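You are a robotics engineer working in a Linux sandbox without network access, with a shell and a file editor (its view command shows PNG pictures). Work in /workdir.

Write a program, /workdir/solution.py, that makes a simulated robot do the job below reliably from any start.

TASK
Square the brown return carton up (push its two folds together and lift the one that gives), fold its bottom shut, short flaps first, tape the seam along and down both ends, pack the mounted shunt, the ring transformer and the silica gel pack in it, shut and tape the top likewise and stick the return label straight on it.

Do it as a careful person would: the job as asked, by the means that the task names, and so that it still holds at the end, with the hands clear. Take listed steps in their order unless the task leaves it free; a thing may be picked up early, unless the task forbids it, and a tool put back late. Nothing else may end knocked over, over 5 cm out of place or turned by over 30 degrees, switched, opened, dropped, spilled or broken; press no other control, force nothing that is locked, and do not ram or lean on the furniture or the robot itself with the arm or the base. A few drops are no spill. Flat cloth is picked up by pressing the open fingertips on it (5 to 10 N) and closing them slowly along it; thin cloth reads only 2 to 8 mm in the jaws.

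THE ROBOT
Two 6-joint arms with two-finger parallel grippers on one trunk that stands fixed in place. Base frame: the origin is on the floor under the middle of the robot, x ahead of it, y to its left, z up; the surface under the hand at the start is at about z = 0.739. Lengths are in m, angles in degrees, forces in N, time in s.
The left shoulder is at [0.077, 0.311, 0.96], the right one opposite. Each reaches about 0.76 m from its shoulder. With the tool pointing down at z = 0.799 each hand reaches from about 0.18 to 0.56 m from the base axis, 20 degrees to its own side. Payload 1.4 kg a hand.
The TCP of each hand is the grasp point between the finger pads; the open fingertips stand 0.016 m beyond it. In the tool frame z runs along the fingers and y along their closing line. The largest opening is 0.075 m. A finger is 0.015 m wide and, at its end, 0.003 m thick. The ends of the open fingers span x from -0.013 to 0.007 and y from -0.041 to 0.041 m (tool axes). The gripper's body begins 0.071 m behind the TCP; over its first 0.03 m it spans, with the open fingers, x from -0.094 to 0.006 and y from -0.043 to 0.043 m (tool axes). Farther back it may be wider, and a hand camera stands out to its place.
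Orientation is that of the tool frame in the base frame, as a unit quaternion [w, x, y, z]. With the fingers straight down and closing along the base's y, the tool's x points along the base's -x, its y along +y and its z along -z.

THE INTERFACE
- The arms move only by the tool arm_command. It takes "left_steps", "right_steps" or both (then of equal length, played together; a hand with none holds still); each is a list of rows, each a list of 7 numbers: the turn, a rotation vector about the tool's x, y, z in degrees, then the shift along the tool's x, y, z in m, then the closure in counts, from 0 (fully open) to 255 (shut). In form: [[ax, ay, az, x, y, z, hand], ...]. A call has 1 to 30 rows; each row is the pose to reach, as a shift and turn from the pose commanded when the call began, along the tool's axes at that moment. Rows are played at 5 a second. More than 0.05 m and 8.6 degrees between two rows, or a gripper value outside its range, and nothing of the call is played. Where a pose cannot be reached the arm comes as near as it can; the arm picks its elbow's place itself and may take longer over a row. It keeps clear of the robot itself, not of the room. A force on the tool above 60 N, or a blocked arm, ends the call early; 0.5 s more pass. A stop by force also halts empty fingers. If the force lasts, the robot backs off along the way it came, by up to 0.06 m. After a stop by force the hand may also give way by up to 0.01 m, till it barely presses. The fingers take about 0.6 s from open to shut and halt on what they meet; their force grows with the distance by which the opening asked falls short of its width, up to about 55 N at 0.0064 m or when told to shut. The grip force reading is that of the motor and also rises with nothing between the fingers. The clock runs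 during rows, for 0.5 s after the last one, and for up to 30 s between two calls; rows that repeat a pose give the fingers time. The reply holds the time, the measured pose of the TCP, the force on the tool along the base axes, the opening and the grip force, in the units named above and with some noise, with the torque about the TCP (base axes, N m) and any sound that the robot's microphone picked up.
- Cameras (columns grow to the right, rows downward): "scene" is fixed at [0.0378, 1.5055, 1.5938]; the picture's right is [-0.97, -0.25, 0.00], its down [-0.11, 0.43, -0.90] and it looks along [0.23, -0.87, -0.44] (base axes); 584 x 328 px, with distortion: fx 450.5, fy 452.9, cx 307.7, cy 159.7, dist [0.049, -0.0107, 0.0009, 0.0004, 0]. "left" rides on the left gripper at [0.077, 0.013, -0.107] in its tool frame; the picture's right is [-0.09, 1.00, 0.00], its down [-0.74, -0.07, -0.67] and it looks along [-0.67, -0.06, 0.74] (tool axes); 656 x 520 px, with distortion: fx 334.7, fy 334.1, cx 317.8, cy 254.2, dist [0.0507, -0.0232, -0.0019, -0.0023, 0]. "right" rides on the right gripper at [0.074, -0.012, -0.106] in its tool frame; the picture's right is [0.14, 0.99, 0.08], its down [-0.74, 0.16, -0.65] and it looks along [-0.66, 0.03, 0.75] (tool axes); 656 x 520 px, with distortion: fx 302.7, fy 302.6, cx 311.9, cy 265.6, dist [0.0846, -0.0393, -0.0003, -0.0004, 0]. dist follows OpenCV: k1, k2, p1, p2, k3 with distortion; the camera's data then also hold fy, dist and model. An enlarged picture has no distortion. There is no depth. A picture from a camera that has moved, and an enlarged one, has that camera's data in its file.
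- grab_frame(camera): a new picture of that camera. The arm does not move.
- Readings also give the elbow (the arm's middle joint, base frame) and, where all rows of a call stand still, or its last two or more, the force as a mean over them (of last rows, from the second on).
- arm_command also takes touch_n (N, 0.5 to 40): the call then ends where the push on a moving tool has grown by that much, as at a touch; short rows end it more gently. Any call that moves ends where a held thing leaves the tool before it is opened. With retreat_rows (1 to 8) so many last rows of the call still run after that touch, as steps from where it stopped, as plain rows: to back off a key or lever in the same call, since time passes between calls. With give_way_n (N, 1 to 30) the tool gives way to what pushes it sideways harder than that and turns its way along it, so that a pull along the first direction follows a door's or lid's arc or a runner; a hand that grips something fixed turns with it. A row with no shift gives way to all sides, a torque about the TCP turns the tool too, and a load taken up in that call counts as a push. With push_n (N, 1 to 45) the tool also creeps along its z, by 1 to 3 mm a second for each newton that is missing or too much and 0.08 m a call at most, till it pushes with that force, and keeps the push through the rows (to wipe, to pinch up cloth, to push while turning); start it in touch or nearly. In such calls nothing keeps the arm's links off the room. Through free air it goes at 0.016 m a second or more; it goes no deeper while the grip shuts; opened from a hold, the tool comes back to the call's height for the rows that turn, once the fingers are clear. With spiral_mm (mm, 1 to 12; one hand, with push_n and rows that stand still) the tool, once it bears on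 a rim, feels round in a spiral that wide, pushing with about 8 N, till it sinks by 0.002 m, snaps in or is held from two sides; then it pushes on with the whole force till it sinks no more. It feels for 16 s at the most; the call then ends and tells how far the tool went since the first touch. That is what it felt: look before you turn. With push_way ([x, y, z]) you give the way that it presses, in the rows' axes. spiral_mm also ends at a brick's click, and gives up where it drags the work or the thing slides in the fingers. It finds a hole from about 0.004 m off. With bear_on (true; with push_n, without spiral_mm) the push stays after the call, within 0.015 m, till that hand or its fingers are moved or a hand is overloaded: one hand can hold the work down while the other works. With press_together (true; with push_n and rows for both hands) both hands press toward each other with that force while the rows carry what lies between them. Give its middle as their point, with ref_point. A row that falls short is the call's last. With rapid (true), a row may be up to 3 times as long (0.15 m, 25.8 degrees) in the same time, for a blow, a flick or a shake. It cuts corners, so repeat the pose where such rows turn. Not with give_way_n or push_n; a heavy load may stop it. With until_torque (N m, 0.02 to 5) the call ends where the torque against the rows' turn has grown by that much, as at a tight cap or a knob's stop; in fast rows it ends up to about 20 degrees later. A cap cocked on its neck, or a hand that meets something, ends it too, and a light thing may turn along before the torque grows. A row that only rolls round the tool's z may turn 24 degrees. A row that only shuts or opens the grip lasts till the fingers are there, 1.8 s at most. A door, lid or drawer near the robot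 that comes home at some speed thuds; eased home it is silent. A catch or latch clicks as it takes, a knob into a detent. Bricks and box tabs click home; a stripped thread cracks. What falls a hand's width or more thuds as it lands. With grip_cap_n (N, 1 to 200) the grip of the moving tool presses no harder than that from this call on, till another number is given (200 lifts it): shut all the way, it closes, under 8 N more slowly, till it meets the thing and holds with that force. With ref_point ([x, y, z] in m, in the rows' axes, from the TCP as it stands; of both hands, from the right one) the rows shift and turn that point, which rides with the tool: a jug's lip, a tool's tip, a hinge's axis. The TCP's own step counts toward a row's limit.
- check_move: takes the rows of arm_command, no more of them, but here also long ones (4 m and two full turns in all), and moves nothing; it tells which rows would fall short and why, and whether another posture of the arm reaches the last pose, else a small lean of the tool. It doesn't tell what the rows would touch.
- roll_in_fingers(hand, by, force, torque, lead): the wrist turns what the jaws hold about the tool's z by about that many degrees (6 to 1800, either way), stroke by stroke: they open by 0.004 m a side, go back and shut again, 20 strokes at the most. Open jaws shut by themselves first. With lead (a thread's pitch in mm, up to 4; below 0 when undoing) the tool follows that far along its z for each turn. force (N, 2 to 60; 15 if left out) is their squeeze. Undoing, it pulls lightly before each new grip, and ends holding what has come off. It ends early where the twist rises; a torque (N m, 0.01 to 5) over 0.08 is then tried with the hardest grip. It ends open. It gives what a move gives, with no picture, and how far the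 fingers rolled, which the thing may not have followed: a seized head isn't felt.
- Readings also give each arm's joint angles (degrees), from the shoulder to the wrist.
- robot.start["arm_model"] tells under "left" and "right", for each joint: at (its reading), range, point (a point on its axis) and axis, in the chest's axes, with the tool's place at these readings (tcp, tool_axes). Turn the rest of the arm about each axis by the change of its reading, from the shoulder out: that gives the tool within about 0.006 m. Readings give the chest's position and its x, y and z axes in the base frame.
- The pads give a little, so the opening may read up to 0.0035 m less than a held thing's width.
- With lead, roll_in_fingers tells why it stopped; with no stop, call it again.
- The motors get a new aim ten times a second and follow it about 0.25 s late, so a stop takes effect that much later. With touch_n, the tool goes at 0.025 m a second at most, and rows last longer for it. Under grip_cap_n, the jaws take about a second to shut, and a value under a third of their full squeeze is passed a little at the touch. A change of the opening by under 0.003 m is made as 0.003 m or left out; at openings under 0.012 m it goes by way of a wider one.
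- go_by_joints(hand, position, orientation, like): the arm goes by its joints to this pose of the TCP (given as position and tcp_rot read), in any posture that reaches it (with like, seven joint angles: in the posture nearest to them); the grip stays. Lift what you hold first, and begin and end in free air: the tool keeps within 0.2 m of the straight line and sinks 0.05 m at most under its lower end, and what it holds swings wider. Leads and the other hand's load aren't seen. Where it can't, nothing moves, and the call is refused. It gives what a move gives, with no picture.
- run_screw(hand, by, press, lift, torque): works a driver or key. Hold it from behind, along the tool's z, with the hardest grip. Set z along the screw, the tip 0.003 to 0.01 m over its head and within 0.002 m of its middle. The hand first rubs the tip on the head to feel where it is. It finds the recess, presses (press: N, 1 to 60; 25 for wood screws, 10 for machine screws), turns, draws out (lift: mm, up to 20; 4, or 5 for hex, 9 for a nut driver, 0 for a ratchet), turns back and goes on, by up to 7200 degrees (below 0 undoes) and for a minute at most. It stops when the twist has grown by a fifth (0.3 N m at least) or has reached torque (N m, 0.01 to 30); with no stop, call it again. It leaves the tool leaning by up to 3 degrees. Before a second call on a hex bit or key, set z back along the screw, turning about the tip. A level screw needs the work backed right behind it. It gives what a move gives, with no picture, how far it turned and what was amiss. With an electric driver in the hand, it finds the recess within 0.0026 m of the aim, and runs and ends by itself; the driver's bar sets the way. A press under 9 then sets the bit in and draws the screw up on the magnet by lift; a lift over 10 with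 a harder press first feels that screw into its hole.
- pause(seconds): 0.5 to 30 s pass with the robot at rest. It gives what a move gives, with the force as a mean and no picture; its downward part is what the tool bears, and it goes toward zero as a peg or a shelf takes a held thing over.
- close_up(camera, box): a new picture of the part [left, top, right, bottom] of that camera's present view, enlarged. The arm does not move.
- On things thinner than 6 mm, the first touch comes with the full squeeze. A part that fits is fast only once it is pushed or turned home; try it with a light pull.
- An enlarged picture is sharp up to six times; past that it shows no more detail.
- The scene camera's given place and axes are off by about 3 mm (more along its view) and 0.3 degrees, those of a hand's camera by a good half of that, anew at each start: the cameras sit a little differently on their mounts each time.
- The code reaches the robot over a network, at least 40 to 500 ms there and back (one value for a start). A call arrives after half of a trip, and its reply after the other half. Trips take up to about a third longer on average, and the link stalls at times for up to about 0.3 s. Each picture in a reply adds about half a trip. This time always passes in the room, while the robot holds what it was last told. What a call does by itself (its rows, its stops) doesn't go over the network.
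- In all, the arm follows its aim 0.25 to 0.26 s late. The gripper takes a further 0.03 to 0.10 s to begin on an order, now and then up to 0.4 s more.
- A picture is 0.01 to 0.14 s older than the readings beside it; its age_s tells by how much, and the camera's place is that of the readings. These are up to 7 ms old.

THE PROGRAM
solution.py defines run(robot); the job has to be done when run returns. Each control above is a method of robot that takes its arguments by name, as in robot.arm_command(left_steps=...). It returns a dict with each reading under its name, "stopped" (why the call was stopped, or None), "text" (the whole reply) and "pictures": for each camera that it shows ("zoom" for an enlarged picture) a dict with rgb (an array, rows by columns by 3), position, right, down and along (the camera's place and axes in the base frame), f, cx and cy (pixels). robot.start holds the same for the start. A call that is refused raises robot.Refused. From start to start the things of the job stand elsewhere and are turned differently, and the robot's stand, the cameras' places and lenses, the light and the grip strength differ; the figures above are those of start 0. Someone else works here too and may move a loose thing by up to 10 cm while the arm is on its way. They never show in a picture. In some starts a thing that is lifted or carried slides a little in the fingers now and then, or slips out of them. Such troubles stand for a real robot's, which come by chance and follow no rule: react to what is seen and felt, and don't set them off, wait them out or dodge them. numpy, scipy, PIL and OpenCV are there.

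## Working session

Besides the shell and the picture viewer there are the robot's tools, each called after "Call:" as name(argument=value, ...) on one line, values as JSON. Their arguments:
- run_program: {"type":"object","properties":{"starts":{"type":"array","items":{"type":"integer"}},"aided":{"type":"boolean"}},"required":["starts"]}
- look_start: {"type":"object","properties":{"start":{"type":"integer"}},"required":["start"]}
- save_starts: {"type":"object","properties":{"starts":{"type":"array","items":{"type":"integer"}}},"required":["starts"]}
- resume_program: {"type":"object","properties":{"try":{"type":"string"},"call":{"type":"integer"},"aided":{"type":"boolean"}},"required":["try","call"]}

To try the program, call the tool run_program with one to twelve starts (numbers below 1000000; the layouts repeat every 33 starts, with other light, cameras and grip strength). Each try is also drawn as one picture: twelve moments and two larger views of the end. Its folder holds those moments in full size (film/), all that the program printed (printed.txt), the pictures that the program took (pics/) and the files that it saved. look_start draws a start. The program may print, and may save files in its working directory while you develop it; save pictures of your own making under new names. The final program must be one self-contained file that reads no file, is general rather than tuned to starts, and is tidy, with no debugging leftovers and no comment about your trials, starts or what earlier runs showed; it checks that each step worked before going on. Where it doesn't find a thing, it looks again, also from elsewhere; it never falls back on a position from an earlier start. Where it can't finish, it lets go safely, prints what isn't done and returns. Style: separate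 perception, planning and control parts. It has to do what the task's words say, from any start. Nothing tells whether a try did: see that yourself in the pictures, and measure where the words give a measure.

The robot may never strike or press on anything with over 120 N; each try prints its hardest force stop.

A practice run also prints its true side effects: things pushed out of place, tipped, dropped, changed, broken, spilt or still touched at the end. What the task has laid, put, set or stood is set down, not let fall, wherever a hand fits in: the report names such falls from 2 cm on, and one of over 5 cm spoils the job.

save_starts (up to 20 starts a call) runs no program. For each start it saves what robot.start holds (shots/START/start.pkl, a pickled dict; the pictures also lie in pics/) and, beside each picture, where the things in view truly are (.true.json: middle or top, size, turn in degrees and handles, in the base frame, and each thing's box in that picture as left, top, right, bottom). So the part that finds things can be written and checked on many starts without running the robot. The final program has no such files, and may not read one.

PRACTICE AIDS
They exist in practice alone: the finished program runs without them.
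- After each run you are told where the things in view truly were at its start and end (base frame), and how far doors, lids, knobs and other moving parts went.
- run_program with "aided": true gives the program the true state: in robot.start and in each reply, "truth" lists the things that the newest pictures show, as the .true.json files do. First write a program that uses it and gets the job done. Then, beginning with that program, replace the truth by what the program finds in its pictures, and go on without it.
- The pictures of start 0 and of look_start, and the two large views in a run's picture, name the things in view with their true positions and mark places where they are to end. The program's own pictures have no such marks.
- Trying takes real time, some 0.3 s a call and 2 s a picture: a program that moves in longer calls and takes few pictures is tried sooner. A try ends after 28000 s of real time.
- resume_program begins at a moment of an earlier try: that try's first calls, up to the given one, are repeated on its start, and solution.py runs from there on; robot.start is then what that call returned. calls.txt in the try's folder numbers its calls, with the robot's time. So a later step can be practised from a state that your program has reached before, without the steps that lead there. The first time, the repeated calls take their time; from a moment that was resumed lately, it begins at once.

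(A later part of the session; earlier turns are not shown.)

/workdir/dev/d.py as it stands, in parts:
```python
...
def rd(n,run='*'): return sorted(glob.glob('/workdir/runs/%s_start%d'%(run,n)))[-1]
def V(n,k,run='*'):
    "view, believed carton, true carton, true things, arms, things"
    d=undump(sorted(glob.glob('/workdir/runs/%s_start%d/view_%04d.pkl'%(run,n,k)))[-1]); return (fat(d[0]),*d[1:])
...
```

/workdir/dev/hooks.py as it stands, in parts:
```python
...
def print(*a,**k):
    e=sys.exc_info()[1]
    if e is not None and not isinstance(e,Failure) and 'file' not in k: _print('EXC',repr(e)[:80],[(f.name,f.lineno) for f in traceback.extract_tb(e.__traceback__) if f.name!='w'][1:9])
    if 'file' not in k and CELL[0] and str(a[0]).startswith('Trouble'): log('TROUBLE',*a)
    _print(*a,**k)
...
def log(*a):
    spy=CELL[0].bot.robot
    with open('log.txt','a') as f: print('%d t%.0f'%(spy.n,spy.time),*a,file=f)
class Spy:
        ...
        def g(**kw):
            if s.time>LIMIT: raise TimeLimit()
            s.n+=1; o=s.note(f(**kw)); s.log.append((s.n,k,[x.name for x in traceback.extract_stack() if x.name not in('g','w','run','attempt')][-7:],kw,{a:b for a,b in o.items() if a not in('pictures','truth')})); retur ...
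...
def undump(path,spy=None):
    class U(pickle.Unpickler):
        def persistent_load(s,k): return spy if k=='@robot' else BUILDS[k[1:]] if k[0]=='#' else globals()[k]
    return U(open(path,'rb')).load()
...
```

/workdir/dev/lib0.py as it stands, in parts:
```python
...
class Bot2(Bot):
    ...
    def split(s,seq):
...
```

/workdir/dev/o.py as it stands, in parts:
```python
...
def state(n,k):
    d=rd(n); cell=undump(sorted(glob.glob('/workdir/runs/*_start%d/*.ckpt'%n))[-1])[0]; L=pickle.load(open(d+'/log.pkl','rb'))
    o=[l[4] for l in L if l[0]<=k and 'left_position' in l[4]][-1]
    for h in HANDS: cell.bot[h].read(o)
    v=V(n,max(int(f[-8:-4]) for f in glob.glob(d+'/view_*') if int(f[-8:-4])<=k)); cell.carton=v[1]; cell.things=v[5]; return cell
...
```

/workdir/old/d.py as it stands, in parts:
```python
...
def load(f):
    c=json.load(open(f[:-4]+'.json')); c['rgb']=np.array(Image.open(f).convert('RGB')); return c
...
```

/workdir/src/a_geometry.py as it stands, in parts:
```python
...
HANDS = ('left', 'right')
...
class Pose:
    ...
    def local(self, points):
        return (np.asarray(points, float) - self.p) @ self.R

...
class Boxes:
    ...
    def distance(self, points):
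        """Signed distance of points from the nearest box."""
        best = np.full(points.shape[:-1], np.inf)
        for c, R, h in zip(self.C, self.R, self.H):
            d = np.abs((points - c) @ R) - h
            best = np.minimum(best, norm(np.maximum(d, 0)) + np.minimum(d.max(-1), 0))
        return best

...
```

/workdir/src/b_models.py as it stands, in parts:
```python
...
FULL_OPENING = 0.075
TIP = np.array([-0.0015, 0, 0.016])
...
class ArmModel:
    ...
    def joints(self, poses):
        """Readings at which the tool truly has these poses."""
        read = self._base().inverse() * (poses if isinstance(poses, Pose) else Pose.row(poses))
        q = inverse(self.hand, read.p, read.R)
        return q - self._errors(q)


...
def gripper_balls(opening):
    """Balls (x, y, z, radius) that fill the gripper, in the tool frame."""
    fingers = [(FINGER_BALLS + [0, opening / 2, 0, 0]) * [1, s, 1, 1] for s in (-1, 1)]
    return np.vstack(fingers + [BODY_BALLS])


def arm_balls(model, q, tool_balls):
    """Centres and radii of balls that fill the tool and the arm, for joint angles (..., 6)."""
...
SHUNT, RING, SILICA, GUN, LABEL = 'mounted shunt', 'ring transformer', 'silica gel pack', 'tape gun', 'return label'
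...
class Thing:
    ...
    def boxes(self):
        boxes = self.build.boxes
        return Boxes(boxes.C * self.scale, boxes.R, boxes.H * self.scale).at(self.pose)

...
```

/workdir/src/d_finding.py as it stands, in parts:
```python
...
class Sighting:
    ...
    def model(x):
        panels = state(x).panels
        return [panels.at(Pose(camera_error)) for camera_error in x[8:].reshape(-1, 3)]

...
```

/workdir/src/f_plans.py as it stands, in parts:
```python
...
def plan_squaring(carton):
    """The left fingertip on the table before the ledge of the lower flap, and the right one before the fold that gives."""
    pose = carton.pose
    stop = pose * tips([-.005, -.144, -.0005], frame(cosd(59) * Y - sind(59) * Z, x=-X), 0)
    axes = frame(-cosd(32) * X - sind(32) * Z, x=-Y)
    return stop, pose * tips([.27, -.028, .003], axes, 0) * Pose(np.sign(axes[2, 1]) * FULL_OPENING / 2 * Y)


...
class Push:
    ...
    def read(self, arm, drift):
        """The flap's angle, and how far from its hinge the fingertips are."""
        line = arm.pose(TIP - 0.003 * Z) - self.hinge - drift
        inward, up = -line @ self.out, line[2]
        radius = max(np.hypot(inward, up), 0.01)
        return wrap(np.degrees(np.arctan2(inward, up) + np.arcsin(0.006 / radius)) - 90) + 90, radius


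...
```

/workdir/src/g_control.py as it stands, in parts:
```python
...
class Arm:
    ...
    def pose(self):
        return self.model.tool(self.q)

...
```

```bash
cd /workdir; cat dev/lg.py; python3 dev/lg.py 67:1 72:1 72:2 | cut -c1-170
```

```text
# lg.py start step [maxlines]: condensed log of one step
import sys,glob,re
def show(n,k,mx=40):
    L=open(sorted(glob.glob('/workdir/runs/*_start%s'%n))[-1]+'/log.txt').read().split('\n'); on=False; out=[]
    for l in L:
        if '=====' in l: on=int(l.split()[3])==k; continue
        if not on or not l: continue
        w=l.split(None,2); t=re.sub(r'\s+',' ',w[2]).replace('[ ','[')
        if t.startswith('push'):
            m=re.match(r'push (\w)\w+ (\S+) r (\S+) F (\S+) \[(\S+) (\S+)',t); s='%s/r%s/F%.0f/d%d,%d'%(m[2],m[3],float(m[4]),float(m[5]),float(m[6]))
            if ' push' in out[-1]: out[-1]+=' '+s
            else: out.append(w[0]+' push'+m[1]+' '+s)
        elif t.startswith('FIT') and not ('-f' in sys.argv): pass
        elif t.startswith(('SNAP','>bend')) and not ('-s' in sys.argv): pass
        else: out.append(w[0]+' '+t[:130])
    print('--',n,k); print('\n'.join(out[:mx]))
for a in sys.argv[1:]:
    if a[0]!='-': p=a.split(':'); show(p[0],*map(int,p[1:]))
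-- 67 1
66 FLATPLACE [0.493 0.051] -121 [0.47 0.09] -105
66 >drag_flat
66 PAIR plan_drag [36. 97. inf] [23. 46. inf] gap 102
72 slid [-1.736 28.146 0. ] [array([-47.854, 21.336, 0. ]), array([41.948, 39.333, 0. ])]
76 CARTON [0.452 0.016 0.754] yaw -106 up None op 2 fl [0 0 0 0 0 0 0 0]
76 >open_walls
83 pin [-7. -150.7 -2.3]
89 pin [-6.3 -131.2 -2.1]
93 pin [-2.7 -116.8 6.8]
99 pin [-5.1 -124.7 -2. ]
103 pin [-6.6 -120.6 -2.2]
103 FAIL open_walls the fingertip does not find the lower flap
103 TROUBLE Trouble while trying to square the carton up: the fingertip does not find the lower flap.
103 >let_go
112 CARTON [0.473 0.004 0.754] yaw -110 up None op 2 fl [0 0 0 0 0 0 0 0]
112 FLATPLACE [0.499 0.075] -110 [0.49 0.09] -105
112 PARK tape gun [0.559 -0.315] -10
112 >pick tape gun
115 GLANCE tape gun [115] [0.493 -0.307] 39 m 0.95 v 0.76 s 1.00 ERR [1. -0.] 0.6
120 GRIP right 0.0218
121 >put tape gun
122 >set_down tape gun
126 >open_walls
135 pin [-6. -149.5 -2.5]
140 pin [-2.6 -121.2 6. ]
145 pin [-5.1 -131.8 -2. ]
151 pin [-5.6 -126.2 -2.1]
157 pin [-6.5 -123. -2.5]
157 FAIL open_walls the fingertip does not find the lower flap
157 TROUBLE Trouble while trying to square the carton up: the fingertip does not find the lower flap.
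157 >let_go
166 CARTON [0.502 -0.013 0.754] yaw -116 up None op 2 fl [0 0 0 0 0 0 0 0]
166 FLATPLACE [0.534 0.054] -116 [0.49 0.06] -105
166 >drag_flat
166 PAIR plan_drag [31. 97. inf] [40. 118. inf] gap 37
175 slid [-32.882 -11.81 0. ] [array([-59.728, -6.478, 0. ]), array([-13.913, -23.374, 0. ])]
179 CARTON [0.476 -0.009 0.754] yaw -105 up None op 2 fl [0 0 0 0 0 0 0 0]
179 >open_walls
186 pin [-5.5 -150. -2.5]
192 pin [-3.9 -131.3 -2.1]
-- 72 1
69 FLATPLACE [0.531 0.042] -118 [0.49 0.06] -105
69 >drag_flat
69 PAIR plan_drag [27. 61. inf] [24. 62. inf] gap 106
75 slid [-20.814 10.074 0. ] [array([-59.738, 3.841, 0. ]), array([8.812, 20.152, 0. ])]
79 CARTON [0.477 -0.015 0.749] yaw -106 up None op 2 fl [0 0 0 0 0 0 0 0]
79 >open_walls
86 pin [-6.6 -148.4 -1. ]
92 pin [-4.5 -130.9 -0.7]
95 pin [-6.3 -126.3 -0.8]
99 pin [-2.5 -111.7 8.3]
105 pin [-5. -121. -0.7]
105 FAIL open_walls the fingertip does not find the lower flap
105 TROUBLE Trouble while trying to square the carton up: the fingertip does not find the lower flap.
105 >let_go
114 CARTON [0.509 -0.034 0.749] yaw -111 up None op 2 fl [0 0 0 0 0 0 0 0]
114 FLATPLACE [0.537 0.035] -111 [0.49 0.06] -105
114 >drag_flat
114 PAIR plan_drag [26. 47. inf] [18. 29. inf] gap 157
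123 slid [-33.753 20.745 0. ] [array([-55.585, 16.765, 0. ]), array([-21.925, 26.871, 0. ])]
127 CARTON [0.474 -0.014 0.749] yaw -106 up None op 2 fl [0 0 0 0 0 0 0 0]
127 >open_walls
135 pin [-7.2 -148.6 -1.2]
141 pin [-2.4 -127.1 2.3]
157 CARTON [0.511 0.074 0.821] yaw -101 up None op 87 fl [0 0 0 0 0 0 0 0]
-- 72 2
159 PLAN stand the carton up [16. 60. inf] ['left']
159 >lead_by_flaps
164 FAIL approach the carton has moved
164 FAIL pinch the carton has moved
164 FAIL lead_by_flaps the carton has moved
164 TROUBLE Trouble while trying to fold the short bottom flaps: the carton has moved.
164 >let_go
172 CARTON [0.454 0.119 0.809] yaw -115 up None op 57 fl [0 0 0 0 0 8 0 0]
172 PLAN stand the carton up [8. 24. inf] ['left']
172 >lead_by_flaps
178 GRIP left 0.0338
196 FAIL see_carton the carton was not found
196 FAIL lead_by_flaps the carton was not found
196 TROUBLE Trouble while trying to fold the short bottom flaps: the carton was not found.
196 >let_go
201 FAIL see_carton the left camera cannot get a view
201 TROUBLE Trouble while trying to fold the short bottom flaps: the left camera cannot get a view.
201 >let_go
202 FAIL see_carton the left camera cannot get a view
202 TROUBLE Trouble while trying to fold the short bottom flaps: the left camera cannot get a view.
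202 >let_go
203 FAIL see_carton the left camera cannot get a view
203 TROUBLE Trouble while trying to fold the short bottom flaps: the left camera cannot get a view.
203 >let_go
```

```bash
cd /workdir && for d in runs/067_start* runs/068_start*; do echo -n "${d#runs/}: "; sed -n '/===== 1 /,/===== 2 /p' $d/log.txt | awk '/ pin /{gsub(/[][]/,""); printf "%.0f/%.1f ",$5,$6} /TROUBLE/{printf "X(%s) | ",$NF} /CARTON/{for(i=1;i<=NF;i++) if($i=="op" && $(i+1)>3) printf "op%s ",$(i+1)}'; echo; done; sed -n '/^def squaring_margin/,/^def flat_zone/p;/^def plan_squaring/,/^def plan_stand_up/p' src/f_plans.py;  sed -n '/^LENGTH\|^CARD\|^def carton_panels/,/^class Carton/p' src/b_models.py
```

```text
067_start34: -152/-2.8 -126/5.7 -126/0.9 op88 
067_start35: -145/-0.1 -126/3.6 op88 
067_start37: -146/-1.8 -127/1.4 op87 
067_start38: -148/-1.1 -127/1.7 op88 
067_start41: 
067_start42: -148/-0.4 -127/3.1 op88 
067_start44: -151/0.2 -125/3.5 op87 
067_start57: -148/0.1 -128/3.0 op87 
068_start67: -151/-2.3 -131/-2.1 -117/6.8 -125/-2.0 -121/-2.2 X(flap.) | -150/-2.5 -121/6.0 -132/-2.0 -126/-2.1 -123/-2.5 X(flap.) | -150/-2.5 -131/-2.1 -117/7.4 -126/-1.7 -120/-2.1 X(flap.) | -149/-2.3 -128/-0.2 op88 
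068_start69: -146/-0.4 -126/3.0 X(open.) | -147/-0.5 -128/2.7 op88 
068_start70: -147/-1.7 -127/1.5 op88 
068_start71: -147/-1.2 -126/1.8 op87 
068_start72: -148/-1.0 -131/-0.7 -126/-0.8 -112/8.3 -121/-0.7 X(flap.) | -149/-1.2 -127/2.3 op87 
068_start74: -146/0.8 -125/4.1 X(open.) | -147/1.1 -124/3.7 X(open.) | -147/0.8 -127/3.3 X(open.) | -147/0.9 -127/2.7 X(open.) | -146/0.8 -124/3.8 op88 
068_start75: -148/-0.3 -127/2.8 op87 
068_start77: -147/0.0 -124/3.1 op88 
068_start87: -149/-1.5 -132/-1.6 -126/-1.5 -113/8.6 -114/7.2 X(flap.) | -149/-1.7 -129/0.4 op87 
068_start90: X(place.) | -147/0.4 -126/3.5 op88 
068_start92: -149/-0.1 -132/-0.2 -127/-0.3 -111/8.7 -121/0.0 X(flap.) | -148/-0.2 -126/2.1 op88 
068_start94: -147/-0.8 -130/-0.7 -126/-0.4 -109/9.6 -122/-0.8 X(flap.) | -146/-0.9 -126/1.3 op87 
def squaring_margin(cell, carton):
    """Degrees that the arms have to spare for squaring the flat carton where it lies."""
    stop, lifter = plan_squaring(carton)
    ways = {'left': [stop, stop + 0.04 * Z], 'right': [lifter + 0.04 * Z] + fold_arc(carton, lifter, (2, 50, 100, 140))}
    return min(joint_margin(cell.bot[hand].model.joints(way)).min() for hand, way in ways.items())


def plan_flat_place(cell):
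    """The flat carton where both hands can square it, with as little as possible in the way."""
    carton, plans = cell.carton, []
    for x, y, yaw in zip(*grid((0, 0.02), (0.03, 0.06, 0.09, 0.12), range(-105, -69, 5))):
        target = Carton(Pose([cell.lying_spot[0] + x, y, carton.pose.p[2]], rot(Z, yaw)))
        zone = flat_zone(carton, target)
        cost = norm(target.middle - carton.middle) / 0.1 + carton.pose.angle_to(target.pose) / 40
        cost += sum((5 if t.name == LABEL else 1) * in_zone(t, zone) for t in cell.things.values())
        rim = target.panels.corners()
        cost += 100 * max(0, 0.005 - cell.desk.local(rim)[..., 0].min()) + 100 * max(0, 0.02 - cell.fixed.distance(rim).min())
        plans.append((cost - 5 * merit(squaring_margin(cell, target), 12), target))
    return min(plans, key=lambda p: p[0])[1]


def flat_zone(carton, target):
def plan_squaring(carton):
    """The left fingertip on the table before the ledge of the lower flap, and the right one before the fold that gives."""
    pose = carton.pose
    stop = pose * tips([-.005, -.144, -.0005], frame(cosd(59) * Y - sind(59) * Z, x=-X), 0)
    axes = frame(-cosd(32) * X - sind(32) * Z, x=-Y)
    return stop, pose * tips([.27, -.028, .003], axes, 0) * Pose(np.sign(axes[2, 1]) * FULL_OPENING / 2 * Y)


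def fold_arc(carton, lifter, angles):
    """The finger reaches under the fold, deepest at first, and goes round with it."""
    return [lifter + carton.pose.R @ [WIDTH * (cosd(a) - 1) - 0.013 - 0.008 * ramp(a, 60, 20), 0, WIDTH * (sind(a) - sind(2))]
            for a in angles]


def plan_stand_up(cell, end, place, yaws):
LENGTH, WIDTH, FLAP, CARD = 0.22, 0.15, 0.076, 0.004
HALF_HEIGHT = (0.0556, 0.0517)
FLAP_INSET = (0.002, 0.004)


def carton_panels(opening, flaps=np.zeros(8)):
    """The carton's panels about the middle of its front wall, with y toward the top.

    Walls 0-3 (front, right, back, left), their bottom flaps 4-7 and their top flaps 8-11."""
    parts, hinge = [None] * 12, np.array([-LENGTH / 2, 0, CARD / 2])
    for k, (angle, length) in enumerate(((0, LENGTH), (opening, WIDTH), (180, LENGTH), (180 + opening, WIDTH))):
        R, half = rot(Y, -float(angle)), HALF_HEIGHT[k % 2]
        centre = hinge + R @ [length / 2, 0, -CARD / 2]
        hinge = hinge + length * R[:, 0]
        parts[k] = centre, R, [length / 2, half, CARD / 2]
        for end, s in enumerate((-1, 1)):
            F = R @ rot(X, s * float(flaps[4 * end + k]))
            parts[4 + 4 * end + k] = (centre + s * half * Y + s * FLAP / 2 * F[:, 1], F,
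                                      [length / 2 - FLAP_INSET[k % 2], FLAP / 2, CARD / 2])
    return Boxes(*zip(*parts))


BOTTOM, TOP = 0, 1


class Carton:
```

```bash
cd /workdir && python3 dev/lg.py 74:1:60 69:1 -s -f | grep -v " pin\|PAIR\|GLANCE\|GRIP\|>p\|>set\|PARK" | cut -c1-150; cat dev/o.py; sed -n 1,40p dev/d.py | cut -c1-200
```

```text
-- 74 1
76 FLATPLACE [0.335 0.229] -84 [0.47 0.12] -85
103 >drag_flat
106 FIT [106] 1.00/119 ERR [0 0 1] r [-0. 0.1 -0.5] op 0.6 fl [0 0 0 0 7 0 -1 0]
110 FIT [110] 0.95/88 ERR [-4 1 0] r [-0. 0. 0.] op 0.0 fl [0 0 0 0 0 0 1 2]
113 slid [132.438 -107.313 0. ] [array([136.168, -110.837, 0. ]), array([129.18 , -107.005, 0. ])]
117 FIT [115, 117] 0.97/261 ERR [1 -3 0] r [0.1 -0.1 -0.1] op -0.1 fl [0 0 0 0 0 0 1 0]
117 CARTON [0.475 0.047 0.748] yaw -85 up None op 2 fl [0 0 0 0 0 0 0 0]
117 >open_walls
120 FIT [120] 0.98/104 ERR [-6 -5 0] r [0.1 -0.1 -0.3] op -0.0 fl [0 0 0 0 0 0 0 0]
122 FIT [122] 0.96/128 ERR [-4 -2 1] r [0.1 -0.1 -0. ] op 0.6 fl [0 0 0 0 0 0 0 1]
146 FIT [144, 146] 0.17/334 ERR [2 52 70] r [0.1 -0.1 -0.3] op 74.4 fl [0 0 0 0 0 1 8 -1]
146 FIT [144, 146] 0.10/271 ERR [4 -18 72] r [0.1 -0.1 37.4] op 91.5 fl [0 0 0 0 0 0 1 1]
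146 FIT [144, 146] 1.00/160 ERR [2 -2 -1] r [0.1 -0.1 0.2] op -0.6 fl [0 0 0 0 0 0 0 0]
146 FIT [144, 146] 0.98/179 ERR [2 -1 0] r [0.1 -0.1 0.1] op -0.1 fl [0 0 0 0 4 0 1 1]
146 FIT [144, 146] 0.24/224 ERR [6 -8 62] r [0.1 -0.1 0.3] op 57.3 fl [0 0 0 0 0 0 -6 5]
146 FIT [144, 146] 0.25/193 ERR [-98 -2 57] r [0.1 -0.1 2.2] op 51.5 fl [0 0 0 0 0 0 3 -1]
146 FIT [144, 146] 0.15/239 ERR [25 -29 68] r [0.1 -0.1 12.4] op 69.7 fl [0 0 0 0 0 0 6 -2]
146 FIT [144, 146] 0.07/249 ERR [14 -32 68] r [0.1 -0.1 37. ] op 107.7 fl [0 0 0 0 0 0 -3 2]
146 FIT [144, 146] 0.06/288 ERR [13 -8 59] r [0. -0.1 -45. ] op 122.2 fl [0 0 0 0 0 -3 1 0]
146 CARTON [0.482 0.048 0.748] yaw -86 up None op 1 fl [0 0 0 0 0 0 0 0]
147 SNAP open_walls [0.479 0.05 0.749] yaw -86 up None op 2 fl [0 0 0 0 0 0 0 0]
147 TROUBLE Trouble while trying to square the carton up: the carton did not open.
147 >let_go
152 FIT [150, 152] 0.98/251 ERR [-1 -4 -1] r [0.1 -0. -0. ] op -0.3 fl [0 0 0 0 0 0 0 0]
152 CARTON [0.478 0.047 0.748] yaw -86 up None op 2 fl [0 0 0 0 0 0 0 0]
152 FLATPLACE [0.473 0.121] -86 [0.47 0.12] -85
152 >open_walls
154 FIT [154] 0.98/107 ERR [-6 -5 0] r [0.1 -0.1 -0.5] op -0.1 fl [0 0 0 0 0 0 0 0]
156 FIT [156] 0.98/124 ERR [-3 -2 1] r [0.1 -0.1 -0. ] op 0.7 fl [0 0 0 0 0 0 0 1]
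182 FIT [180, 182] 0.33/320 ERR [1 70 72] r [0.1 -0.1 0.9] op 92.5 fl [0 0 0 0 0 1 5 0]
182 FIT [180, 182] 0.21/295 ERR [4 -52 72] r [0.1 -0.1 -0.4] op 82.5 fl [0 0 0 0 0 0 3 5]
182 FIT [180, 182] 0.98/227 ERR [2 -4 0] r [0.1 -0.1 -0.4] op -0.1 fl [0 0 0 0 -1 0 1 1]
182 FIT [180, 182] 0.99/225 ERR [2 -4 0] r [0.1 -0.1 -0.4] op 0.1 fl [0 0 0 0 -1 0 1 1]
182 FIT [180, 182] 0.35/278 ERR [2 32 62] r [0.1 -0.1 0.5] op 58.4 fl [0 0 0 0 -3 0 -8 0]
182 FIT [180, 182] 0.35/277 ERR [2 32 62] r [0.1 -0.1 0.5] op 58.3 fl [0 0 0 0 -3 0 -8 0]
182 FIT [180, 182] 0.26/297 ERR [4 -20 66] r [0.1 -0.1 -0.1] op 64.8 fl [0 0 0 0 1 0 -4 2]
182 FIT [180, 182] 0.30/267 ERR [1 89 69] r [0.1 -0.1 -0.4] op 105.1 fl [0 0 0 0 0 2 1 0]
182 FIT [180, 182] 0.30/283 ERR [3 44 66] r [0.1 -0.1 -0.1] op 112.0 fl [0 0 0 0 0 5 -2 0]
182 CARTON [0.487 0.046 0.749] yaw -87 up None op 2 fl [0 0 0 0 0 0 0 0]
183 SNAP open_walls [0.485 0.049 0.749] yaw -87 up None op 2 fl [0 0 0 0 0 0 0 0]
183 TROUBLE Trouble while trying to square the carton up: the carton did not open.
183 >let_go
188 FIT [186, 188] 0.95/258 ERR [0 -3 -1] r [0. -0.1 -0.2] op -0.5 fl [0 0 0 0 0 0 0 1]
-- 69 1
69 FLATPLACE [0.495 0.266] -87 [0.47 0.06] -85
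83 >drag_flat
85 FIT [85] 1.00/126 ERR [0 2 0] r [0. 0. 0.2] op -0.3 fl [0 0 0 0 -1 0 0 0]
88 FIT [88] 0.97/58 ERR [-3 1 0] r [0.1 0. 0.4] op 0.0 fl [0 0 0 0 0 0 1 0]
92 slid [-19.806 -205.425 0. ] [array([-25.781, -208.871, 0. ]), array([-19.043, -208.356, 0. ])]
96 FIT [94, 96] 0.98/235 ERR [-1 1 1] r [-0. 0. 0.1] op 0.8 fl [0 0 0 0 0 0 1 1]
96 CARTON [0.48 -0.004 0.749] yaw -84 up None op 3 fl [0 0 0 0 0 0 0 0]
96 >open_walls
99 FIT [99] 0.97/123 ERR [-3 0 0] r [-0. -0. -0.1] op 0.3 fl [0 0 0 0 0 0 1 0]
102 FIT [102] 0.98/111 ERR [-1 -4 0] r [-0.1 0.1 0. ] op 0.1 fl [0 0 0 0 0 0 0 0]
126 FIT [124, 126] 0.16/289 ERR [12 70 72] r [-0. 0. 1.9] op 85.7 fl [0 0 0 0 0 1 4 0]
126 FIT [124, 126] 0.31/178 ERR [-108 -73 71] r [-0. 0. 1.8] op 79.3 fl [0 0 0 0 0 0 2 0]
126 FIT [124, 126] 0.99/183 ERR [1 0 1] r [-0. 0. 0.2] op 1.0 fl [0 0 0 0 0 0 1 1]
126 FIT [124, 126] 0.99/184 ERR [0 0 1] r [-0. 0. 0.2] op 1.1 fl [0 0 0 0 0 0 2 1]
126 FIT [124, 126] 0.13/229 ERR [-55 -8 55] r [-0. 0. -27.5] op 47.7 fl [0 0 0 0 0 0 6 4]
126 FIT [124, 126] 0.22/198 ERR [-61 13 54] r [-0. 0. -4.4] op 46.6 fl [0 0 0 0 0 0 8 -3]
126 FIT [124, 126] 0.27/198 ERR [-103 -47 67] r [-0. 0. 1.9] op 67.3 fl [0 0 0 0 0 0 2 0]
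126 FIT [124, 126] 0.04/240 ERR [-22 -54 68] r [-0. 0. 45.9] op 106.4 fl [0 0 0 0 0 0 0 1]
126 FIT [124, 126] 0.11/254 ERR [-56 -42 58] r [-0. 0. 50.1] op 123.4 fl [0 0 0 0 2 4 1 0]
126 CARTON [0.484 -0.004 0.749] yaw -84 up None op 3 fl [0 0 0 0 0 0 0 0]
127 SNAP open_walls [0.484 -0.004 0.748] yaw -85 up None op 2 fl [0 0 0 0 0 0 0 0]
127 TROUBLE Trouble while trying to square the carton up: the carton did not open.
127 >let_go
132 FIT [130, 132] 0.97/261 ERR [1 -2 0] r [-0. 0. -0.1] op 0.4 fl [0 0 0 0 0 0 0 0]
132 CARTON [0.485 -0.006 0.749] yaw -85 up None op 2 fl [0 0 0 0 0 0 0 0]
132 FLATPLACE [0.478 0.068] -85 [0.47 0.06] -85
132 >open_walls
134 FIT [134] 0.96/128 ERR [-1 -4 0] r [-0.1 0. -0.8] op 0.4 fl [0 0 0 0 0 0 1 1]
136 FIT [136] 0.99/110 ERR [-1 -3 0] r [-0.1 0. 0.2] op 0.0 fl [0 0 0 0 0 0 0 0]
# o.py start call [call...]: both grippers against the last believed carton, three orthographic views in the lid frame
exec(open('/workdir/dev/d.py').read())
def state(n,k):
    d=rd(n); cell=undump(sorted(glob.glob('/workdir/runs/*_start%d/*.ckpt'%n))[-1])[0]; L=pickle.load(open(d+'/log.pkl','rb'))
    o=[l[4] for l in L if l[0]<=k and 'left_position' in l[4]][-1]
    for h in HANDS: cell.bot[h].read(o)
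    v=V(n,max(int(f[-8:-4]) for f in glob.glob(d+'/view_*') if int(f[-8:-4])<=k)); cell.carton=v[1]; cell.things=v[5]; return cell
def ortho(cell,F,sc=1100,t=''):
    ims=[]
    for a,b in((0,2),(1,2),(0,1)):
        im=np.full((400,440,3),255,np.uint8); P=lambda p:np.int32((F.local(p)[:,[a,b]]*[sc,-sc]+[220,240 if b==2 else 200]))
        for c in cell.carton.panels.corners(): cv2.polylines(im,[cv2.convexHull(P(c))],True,(150,100,30),1)
        for h,col in zip(HANDS,((0,0,255),(255,0,0))):
            for H in gripper_hulls(cell.bot[h].opening): cv2.polylines(im,[cv2.convexHull(P(cell.bot[h].pose(H)))],True,col,1)
            cv2.circle(im,tuple(map(int,P(cell.bot[h].pose([[.085,0,-.12]]))[0])),int(.015*sc),col,1)
        cv2.putText(im,'%s %s%s'%(t,'xyz'[a],'xyz'[b]),(4,20),0,.6,(0,0,0),1); ims.append(im)
    return ims
if __name__=='__main__':
    ims=[]; n=int(sys.argv[1])
    for a in sys.argv[2:]:
        if ':' in a: n,a=a.split(':'); n=int(n)
        cell=state(n,int(a)); F=cell.carton.lid(-60); ims+=ortho(cell,F,t='%d:%s'%(n,a))
        for h in HANDS: P=cell.bot[h].pose; print(a,h,'tip',(F.local(P(TIP))*1e3).round(),'z',(P.R[:,2]@F.R).round(2),'x',(P.R[:,0]@F.R).round(2),'q',cell.bot[h].q.round())
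    mont(ims,3)
import sys,glob,json,pickle,time
from PIL import Image
exec(''.join(open(f).read() for f in sorted(glob.glob('/workdir/src/*.py'))))
exec(open('/workdir/dev/hooks.py').read())
def loadpic(f):
    c=json.load(open(f[:-4]+'.json')); c['rgb']=np.array(Image.open(f).convert('RGB')); return c
def save(im,f='/workdir/dev/m.png'): Image.fromarray(im).save(f)
def truth(n):
    T={}
    for f in glob.glob(f'/workdir/shots/{n}/pics/*.true.json'):
        d=json.load(open(f)); d=d.get('things',d) if isinstance(d,dict) else d
        for t in d: T[t['name'].replace('brown return carton ','')]=t
    return T
def mont(ims,cols,sc=1):
    ims=[cv2.resize(i,None,fx=sc,fy=sc,interpolation=cv2.INTER_AREA if sc<1 else cv2.INTER_CUBIC) for i in ims]
    h=max(i.shape[0] for i in ims);w=max(i.shape[1] for i in ims); M=np.zeros((-(-len(ims)//cols)*h,cols*w,3),np.uint8)
    for k,i in enumerate(ims): r,c=divmod(k,cols); M[r*h:r*h+i.shape[0],c*w:c*w+i.shape[1]]=i
    save(M)
def start_views(n):
    class R: start=pickle.load(open(f'/workdir/shots/{n}/start.pkl','rb'))
    b=Control(R); return b,{c:b.view(c,R.start['pictures'][c]) for c in('scene','left','right')}
def rd(n,run='*'): return sorted(glob.glob('/workdir/runs/%s_start%d'%(run,n)))[-1]
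def V(n,k,run='*'):
    "view, believed carton, true carton, true things, arms, things"
    d=undump(sorted(glob.glob('/workdir/runs/%s_start%d/view_%04d.pkl'%(run,n,k)))[-1]); return (fat(d[0]),*d[1:])
def draw(im,v,boxes,col=(0,255,0)):
    for c in boxes.corners():
        if v.depth(c).min()>.02:
            p=v.project(c).astype(int)
            for i,j in itertools.combinations(range(8),2):
                if bin(i^j).count('1')==1 and (i&1 or boxes.H[:,2].max()>.003): cv2.line(im,tuple(map(int,p[i])),tuple(map(int,p[j])),col,1)
    return im
def tag(im,t): im=np.ascontiguousarray(im); cv2.putText(im,str(t),(4,30),0,1,(255,255,0),2); return im
def calls(n,a,b,run='*'):
    for k,st,kw,o in [(l[0],l[2],l[3],l[4]) for l in pickle.load(open(rd(n,run)+'/log.pkl','rb')) if a<=l[0]<=b and 'left_position' in l[4]]:
        print(k,[s for s in st if s not in('_play','move','go','<lambda>')][-1],*['%s %s F%s w%.0f'%(h[0].upper() if h+'_steps' in kw else h[0],(np.array(o[h+'_position'])*1e3).round().astype(int),np.
def tolds(n,run='*'):
    "call -> (told poses, reply)"
    T={}; out={}
    for k,f,st,kw,o in pickle.load(open(rd(n,run)+'/log.pkl','rb')):
```

```bash
cd /workdir && cat > dev/tsq.py <<'E'
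exec(open('/workdir/dev/d.py').read())
for n in map(int,sys.argv[1:]):
    d=rd(n); cell=undump(d+'/1.ckpt')[0]; L=pickle.load(open(d+'/log.pkl','rb')); vs=sorted(int(f[-8:-4]) for f in glob.glob(d+'/view_*')); last=None
    for k,f,st,kw,o in L:
        if 'open_walls' in st and 'right_steps' in kw and 'left_steps' not in kw and not {'approach','expect'}&set(st):
            kv=max(v for v in vs if v<k)
            if kv!=last: last=kv; c,t=V(n,kv)[1:3]; print('\n',n,kv,'true-bel',(c.pose.local(t.pose.p)*1e3).round(),end=': ')
            for h in HANDS: cell.bot[h].read(o)
            P=cell.bot['right'].pose; tip=min((P(TIP+s*Y*FULL_OPENING/2) for s in(1,-1)),key=lambda p:p[2]); a=c.pose.local(tip)*1e3; l=c.pose.local(cell.bot['left'].pose(TIP))*1e3
            print('%.0f/%.1f(L%.0f)'%(a[0],a[2],l[0]) if a[2]<20 else 'r%.0f@%.0f(L%.0f)'%(np.hypot(a[0]-110,a[2]-2),np.degrees(np.arctan2(a[2]-2,a[0]-110)),l[0]),end=' ')
E
python3 dev/tsq.py 74 69 67 70 71 75 77 90 92
```

```text
 74 122 true-bel [-3. -1.  0.]: r158@18(L-1) r159@18(L-1) r158@18(L-1) r158@18(L-1) r152@17(L-1) r137@20(L-1) r143@61(L-1) r151@142(L-1) r151@142(L-1) r143@69(L-1) 
 74 156 true-bel [-4.  1.  0.]: r158@18(L0) r158@18(L0) r158@18(L0) r158@18(L0) r140@12(L0) r137@18(L0) r144@62(L0) r150@142(L0) r150@142(L0) r139@67(L0) 
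 74 192 true-bel [-3. -0.  0.]: r160@20(L-4) r159@20(L-4) r159@20(L-4) r159@20(L-4) r151@20(L-4) r137@20(L-4) r141@62(L-4) r150@142(L-4) r151@142(L-4) r143@68(L-4) 
 74 228 true-bel [-2. -1.  0.]: r161@20(L-2) r160@20(L-2) r160@20(L-2) r161@20(L-2) r149@21(L-2) r142@22(L-3) r143@62(L-3) r151@142(L-3) r151@142(L-3) r143@68(L-3) 
 74 278 true-bel [-0. -0. -0.]: 269/2.8(L-1) 269/3.0(L-1) 256/-1.3(L-3) r144@15(L-4) r143@57(L-6) r157@138(L-9) r157@138(L-9) r141@68(L-9) 
 69 102 true-bel [1. 1. 0.]: r174@18(L-3) r174@18(L-3) r174@18(L-3) r174@18(L-3) 247/16.1(L-3) r135@19(L-3) r142@62(L-3) r152@142(L-3) r152@142(L-3) r147@68(L-3) 
 69 136 true-bel [-2. -1.  0.]: 270/3.3(L-5) 270/3.9(L-5) 255/4.5(L-5) r141@14(L-5) r142@58(L-5) r150@136(L-6) r150@136(L-6) r147@69(L-6) 
 67 236 true-bel [ 1. -1. -0.]: 270/4.2(L-5) 253/0.9(L-5) r144@15(L-6) r142@58(L-8) r157@139(L-11) r157@139(L-11) r144@69(L-11) 
 70 111 true-bel [-2. -2. -0.]: 270/3.7(L-5) 270/3.9(L-5) 258/2.5(L-5) r145@15(L-5) r144@58(L-5) r148@135(L-6) r148@135(L-6) r148@69(L-5) 
 71 80 true-bel [ 0. -1. -0.]: 268/13.0(L-4) 269/12.8(L-4) 268/10.2(L-4) 268/10.1(L-4) 254/2.3(L-4) r142@14(L-4) r141@57(L-5) r155@137(L-7) r155@137(L-7) r145@69(L-7) 
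 75 96 true-bel [ 0. -1.  0.]: 271/2.9(L-4) 270/2.9(L-4) 270/3.2(L-4) 254/2.8(L-4) r144@13(L-4) r143@58(L-5) r153@136(L-6) r153@136(L-6) r142@68(L-6) 
 77 92 true-bel [-0. -1. -0.]: 268/3.5(L-5) 269/2.7(L-5) 253/2.7(L-5) r143@15(L-5) r140@57(L-5) r157@138(L-10) r157@138(L-10) r145@70(L-10) 
 90 191 true-bel [-1. -1.  0.]: 271/3.3(L-4) 255/4.2(L-4) r144@14(L-4) r141@57(L-4) r148@134(L-4) r148@134(L-4) r140@68(L-4) 
 92 134 true-bel [-0.  0.  0.]: 270/3.2(L-5) 270/3.0(L-5) 270/4.2(L-5) 270/4.2(L-5) 256/3.1(L-5) r146@14(L-6) r142@59(L-8) r156@139(L-11) r156@139(L-11) r144@69(L-11) 
```

```bash
cd /workdir && sed -n '/^def flat_zone/,/^def plan_squaring/p' src/f_plans.py; sed -n '/^class Space/,/^def merit/p' src/e_planning.py; sed -n '/^def gripper_balls/,/^def ball_gaps/p' src/b_models.py; cat > /tmp/a.py <<'E'
exec(open('/workdir/dev/o.py').read().split("if __name__")[0])
for n,k in ((74,122),(74,278),(69,102),(69,136),(71,80),(92,134),(90,191)):
    c=state(n,k); stop,lifter=plan_squaring(c.carton); a=c.bot['right']; q=a.model.joints([lifter]); ce,r=arm_balls(a.model,q,gripper_balls(.075))
    print(n,k,q.round(),{nm[:8]:(round(1e3*(g:=(b.distance(ce[0])-r)).min()),int(g.argmin())) for nm,b in [(x,c.things[x].boxes()) for x in(GUN,LABEL)]+[('fixed',c.fixed)]},len(gripper_balls(.07)),len(r))
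E
python3 /tmp/a.py
```

```text
def flat_zone(carton, target):
    """What the flat carton sweeps on its way, and the room for the hand that lifts its fold."""
    turn = wrap(heading(target.pose.R[:, 0]) - heading(carton.pose.R[:, 0]))
    sheet = Boxes.between([-.11, -.13, -.01], [.26, .13, .1]).at(carton.pose)
    return sum((sheet.at(carton.slide(carton.middle + s * (target.middle - carton.middle), s * turn))
                for s in np.linspace(0, 1, 9)), Boxes.between([.26, -.1, -.01], [.34, .05, .1]).at(target.pose))


def in_zone(thing, zone):
    boxes = thing.boxes()
    rims = np.linspace(boxes.corners(), np.roll(boxes.corners(), 3, 1), 7)
    return zone.distance(rims).min() < 0.003


def plan_drag(cell, place, turn, force):
    """Ways for two fingertips that press on the flat carton's flaps and slide it."""
    carton, options = cell.carton, {}
    motions = [carton.slide(carton.middle + s * (place - carton.middle), s * turn) for s in np.linspace(0, 1, 5)]
    for hand in HANDS:
        x, y, lean, way, spin = grid((0.09, 0.13), (-0.09, 0.09), (0, 15, 30), range(0, 360, 60), range(0, 360, 45))
        tip = carton.pose * tips(vectors(0.075 - SIDE[hand] * x, y, 0.01), rot(Z, way) @ rot(Y, lean) @ rot(Z, spin) @ DOWN)
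        ways = Pose.row([tip + 0.04 * Z] + [m * tip for m in motions] + [motions[-1] * tip + 0.04 * Z])
        cell.bot[hand].carry(point=TIP)
        options[hand] = Options(cell.bot[hand], ways, cell.room('carton', 'table'), cost=lean / 60 - 3 * x,
                                forces=np.outer([0, 1, 1, 1, 1, 1, 0], -force * Z))
    return {hand: options[hand].ways[rank] for hand, rank in best_pair(options).items()}


def plan_squaring(carton):
class Space:
    """What one arm, with what it holds, has to keep clear of."""

    def __init__(self, model, tool_balls, obstacles, other_balls):
        self.model, self.tool_balls = model, tool_balls
        self.obstacles, self.other_balls = obstacles + ROBOT_BODY, other_balls

    def clearance(self, q):
        centres, radii = arm_balls(self.model, np.atleast_2d(q), self.tool_balls)
        gap = (self.obstacles.distance(centres) - radii).min(1)
        if self.other_balls is not None:
            others, other_radii = self.other_balls
            square = (centres ** 2).sum(2)[..., None] + (others ** 2).sum(1) - 2 * centres @ others.T
            gap = np.minimum(gap, (np.sqrt(np.maximum(square, 0)) - radii[:, None] - other_radii).min((1, 2)) - 0.01)
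        return gap

    def find_way(self, start, goal, margin=0.025):
        """Joint angles along a free way: straight if that is free, else by two growing trees."""
        ends = np.array([start, goal])
        end_gaps = np.minimum(self.clearance(ends) - 0.003, margin)

        def free(a, b):
            q = np.linspace(a, b, int(np.abs(b - a).max() / 2.5) + 2)
            from_ends = np.abs(q[:, None] - ends).max(2)
            return np.all(self.clearance(q) >= np.minimum((end_gaps + 0.0012 * np.maximum(from_ends - 2, 0)).min(1), margin))

        if free(start, goal):
            return [start, goal]
        rng = np.random.default_rng(0)
        low = np.maximum(ends.min(0) - [30, 50, 50, 50, 40, 40], JOINT_LOW + [3, 3, 15, 3, 12, 3])
        high = np.minimum(ends.max(0) + [30, 20, 30, 50, 40, 40], JOINT_HIGH - [3, 3, 12, 3, 12, 3])
        trees = [[[start]], [[goal]]]
        for k in range(700):
            grown, other = trees[k % 2], trees[1 - k % 2]
            target = rng.uniform(low, high)
            branch = min(grown, key=lambda b: norm(b[-1] - target))
            node = branch[-1] + (target - branch[-1]) * min(1, rng.uniform(10, 60) / norm(target - branch[-1]))
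            if not free(branch[-1], node):
                continue
            grown.append(branch + [node])
            meeting = min(other, key=lambda b: norm(b[-1] - node))
            if free(node, meeting[-1]):
                way = grown[-1] + meeting[::-1]
                return shorten(way if k % 2 == 0 else way[::-1], free, rng)
        if margin > 0.01:
            return self.find_way(start, goal, margin - 0.008)
        raise Failure('no free way for the %s arm' % self.model.hand)


def shorten(way, free, rng):
    for _ in range(30):
        if len(way) < 3:
            break
        i, j = sorted(rng.choice(len(way) - 1, 2, replace=False))
        a, b = (way[k] + rng.choice([rng.uniform(), end]) * (way[k + 1] - way[k]) for k, end in ((i, 0), (j, 1)))
        if free(a, b):
            way = way[:i + 1] + [a, b] + way[j + 1:]
            way = [q for k, q in enumerate(way) if k == 0 or norm(q - way[k - 1]) > 1e-6]
    return way


def varied_postures(postures, start, count, spares):
    """Some of these postures that differ most, in a handy order, and a few more to spare."""
    chosen, tour = [np.argmin(norm(postures - start))], [start]
    while len(chosen) < count + spares:
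        chosen.append(np.argmax(norm((postures[:, None] - postures[chosen]) * [2, 1.5, 1.5, 1, 1, .6]).min(1)))
    first = chosen[:count]
    while first:
        tour.append(postures[first.pop(np.argmin(norm(postures[first] - tour[-1])))])
    return tour[1:] + list(postures[chosen[count:]])


def ball_gaps(a, b):
    """Least distance between two sets of balls, for any leading indices."""
    square = (a[0] ** 2).sum(-1)[..., None] + (b[0] ** 2).sum(-1)[..., None, :] - 2 * a[0] @ np.swapaxes(b[0], -1, -2)
    return (np.sqrt(np.maximum(square, 0)) - a[1][:, None] - b[1]).min((-1, -2))


def merit(value, enough):
def gripper_balls(opening):
    """Balls (x, y, z, radius) that fill the gripper, in the tool frame."""
    fingers = [(FINGER_BALLS + [0, opening / 2, 0, 0]) * [1, s, 1, 1] for s in (-1, 1)]
    return np.vstack(fingers + [BODY_BALLS])


def arm_balls(model, q, tool_balls):
    """Centres and radii of balls that fill the tool and the arm, for joint angles (..., 6)."""
    p, R, points, axes = model.chain(q)
    shoulder, elbow, wrist, centre = (points[..., k, :] for k in (1, 2, 3, 4))
    up = SIDE[model.hand] * axes[..., 4, :]
    links = [centre + 0.048 * up, centre, wrist, (wrist + centre) / 2 + 0.03 * up, elbow, (shoulder + elbow) / 2]
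    forearm = unit(FOREARM[0] * (wrist - elbow) + FOREARM[2] * np.cross(axes[..., 2, :], wrist - elbow))
    links += [wrist - length * forearm for length in (0.055, 0.11, 0.16)] + [wrist - 0.2 * forearm - 0.024 * axes[..., 2, :]]
    radii = [.04, .037, .042, .035, .05, .045, .042, .042, .042, .06]
    centres = np.concatenate([p[..., None, :] + tool_balls[:, :3] @ np.swapaxes(R, -1, -2), np.stack(links, -2)], -2)
    return centres, np.concatenate([tool_balls[:, 3], radii])


LENGTH, WIDTH, FLAP, CARD = 0.22, 0.15, 0.076, 0.004
HALF_HEIGHT = (0.0556, 0.0517)
FLAP_INSET = (0.002, 0.004)


def carton_panels(opening, flaps=np.zeros(8)):
    """The carton's panels about the middle of its front wall, with y toward the top.

    Walls 0-3 (front, right, back, left), their bottom flaps 4-7 and their top flaps 8-11."""
    parts, hinge = [None] * 12, np.array([-LENGTH / 2, 0, CARD / 2])
    for k, (angle, length) in enumerate(((0, LENGTH), (opening, WIDTH), (180, LENGTH), (180 + opening, WIDTH))):
        R, half = rot(Y, -float(angle)), HALF_HEIGHT[k % 2]
        centre = hinge + R @ [length / 2, 0, -CARD / 2]
        hinge = hinge + length * R[:, 0]
        parts[k] = centre, R, [length / 2, half, CARD / 2]
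        for end, s in enumerate((-1, 1)):
            F = R @ rot(X, s * float(flaps[4 * end + k]))
            parts[4 + 4 * end + k] = (centre + s * half * Y + s * FLAP / 2 * F[:, 1], F,
                                      [length / 2 - FLAP_INSET[k % 2], FLAP / 2, CARD / 2])
    return Boxes(*zip(*parts))


BOTTOM, TOP = 0, 1


class Carton:
    """The pose of the carton's front wall, how far its walls are opened, and the angles of its flaps."""

    def __init__(self, pose, opening=2.0, flaps=np.zeros(8)):
        self.pose, self.opening, self.flaps = pose, opening, np.array(flaps, float)
        self.panels = carton_panels(opening, flaps).at(pose)
        self.middle = self.panels.C[:4].mean(0)
        self.upper_end = None if abs(pose.R[2, 1]) < 0.7 else int(pose.R[2, 1] > 0)

    def moved(self, motion):
        return Carton(motion * self.pose, self.opening, self.flaps)

    def slide(self, place, turn):
        """The level motion that turns the carton and brings its middle over a place."""
        return Pose().turned(rot(Z, turn), self.middle) + (place - self.middle) * [1, 1, 0]

    def resting(self, table):
        return self.moved(Pose((table - self.panels.corners()[..., 2].min()) * Z))

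    def can_shear(self):
        return self.opening > 20 and self.flaps[0] < 75

    def sheared(self, opening):
        other = Carton(self.pose, opening, self.flaps)
        return other.moved(other.slide(self.middle, 0.0))

    def squared(self, side):
        """The same with its walls square and this one in its place."""
        square = Carton(self.pose, 90, self.flaps)
        return square.moved(Pose(self.panels.C[side] - square.panels.C[side]))

    def folded(self, sides, angle):
        """The same with these flaps of the upper end at another angle."""
        flaps = self.flaps.copy()
        flaps[4 * self.upper_end + np.array(sides)] = angle
        return Carton(self.pose, self.opening, flaps)

    def upper_flaps(self):
        return self.flaps[4 * self.upper_end:][:4]

    def standing_sides(self):
        return [side for side in (0, 2) if self.upper_flaps()[side] < 25]

    def outward(self, side):
        return -self.panels.R[side, :, 2]

    def side(self, way, among=range(4)):
        return max(among, key=lambda k: self.outward(k) @ way)

    def lid(self, yaw):
        """The middle of the upper end, with x along the seam as near as possible to a heading."""
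        x = self.pose.R[:, 0] * np.sign(cosd(heading(self.pose.R[:, 0]) - yaw))
        return Pose(self.middle + HALF_HEIGHT[0] * Z, frame(Z, x=x))


SHUNT, RING, SILICA, GUN, LABEL = 'mounted shunt', 'ring transformer', 'silica gel pack', 'tape gun', 'return label'
GOODS = (SHUNT, RING, SILICA)
ROLLER = np.array([.1415, -.0505, 0])


def ring_of_balls(x, y, z, radius, ball):
    return [[x + radius * cosd(a), y + radius * sind(a), z, ball] for a in range(0, 360, 60)]


class Build:
    """A kind of loose thing: its boxes and balls, its weight, and where, how wide and how hard it is gripped."""

    def __init__(self, hand, boxes, balls=(), weight=0.0, spot=np.zeros(3), width=0.0, squeeze=200, turns=(0,), shifts=(0,)):
        self.hand, self.boxes, self.balls = hand, sum((Boxes.between(*b) for b in boxes), Boxes()), np.reshape(balls, (-1, 4))
        self.weight, self.spot, self.width, self.squeeze = weight, np.array(spot), width, squeeze
        self.turns, self.shifts = turns, shifts


BUILDS = {
    SHUNT: Build('left', [([-.0625, -.018, 0], [.0625, .018, .031])], [[x, 0, .016, .019] for x in np.linspace(-.048, .048, 5)],
                 2.0, [0, 0, .006], .036, 40),
    RING: Build('left', [([-.028, -.028, 0], [.028, .028, .037]), ([-.019, .024, 0], [.019, .044, .037])],
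                ring_of_balls(0, 0, .018, .01, .02) + [[0, .028, .018, .02]], 1.5, [0, 0, .008], .056, 30, (50, 70, 90, 110, 130)),
    SILICA: Build('left', [([-.0425, -.026, 0], [.0425, .026, .028])],
                  [[x, y, .014, .016] for x in (-.028, 0, .028) for y in (-.012, .012)], 0.5, [0, 0, .008], .052, 6,
                  shifts=(0, -.02, .02)),
    GUN: Build('right', [([-.154, -.029, -.022], [-.02, -.006, .022]), ([-.02, -.046, -.029], [.088, .062, .029]),
                         ([.088, -.063, -.029], [.154, -.02, .027])],
               [[x, -.0175, 0, .024] for x in (-.135, -.1, -.065, -.03)] + ring_of_balls(.034, .008, 0, .028, .031)
               + [[.105, -.04, 0, .027], [.135, -.045, 0, .027]], 4.2, [-.05, -.0175, -.0115], .022),
    LABEL: Build('right', [([-.06, -.04, -.075], [.06, .085, 0]), ([-.038, -.057, -.004], [.038, -.04, 0])])}


class Thing:
    """A loose thing as it was last seen or put. `grip` is the tool's pose on it while it is held."""

    def __init__(self, name, pose, scale=1.0):
        self.name, self.build, self.hand = name, BUILDS[name], BUILDS[name].hand
        self.pose, self.home, self.scale, self.grip, self.lost = pose, pose, scale, None, False

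    def boxes(self):
        boxes = self.build.boxes
        return Boxes(boxes.C * self.scale, boxes.R, boxes.H * self.scale).at(self.pose)

    def balls(self):
        return self.build.balls * self.scale

    def width(self):
        return self.build.width * self.scale


74 122 [[ 2. 63. 70. 55. 32. -5.]] {'tape gun': (27, 46), 'return l': (-11, 37), 'fixed': (101, 56)} 47 57
74 278 [[ 2. 56. 86. 37. 32.  6.]] {'tape gun': (34, 46), 'return l': (-1, 37), 'fixed': (104, 56)} 47 57
69 102 [[ -3.  68.  62.  61.  33. -15.]] {'tape gun': (33, 46), 'return l': (-5, 37), 'fixed': (115, 56)} 47 57
69 136 [[ -4.  67.  63.  60.  33. -14.]] {'tape gun': (32, 46), 'return l': (-9, 37), 'fixed': (113, 56)} 47 57
71 80 [[ 2. 71. 56. 57. 34. -8.]] {'tape gun': (-3, 34), 'return l': (92, 47), 'fixed': (270, 56)} 47 57
92 134 [[  6.  40. 135. -35.  43.  47.]] {'tape gun': (4, 31), 'return l': (107, 47), 'fixed': (201, 56)} 47 57
90 191 [[ 4. 60. 80. 42. 31. -2.]] {'tape gun': (25, 46), 'return l': (21, 47), 'fixed': (197, 56)} 47 57
```

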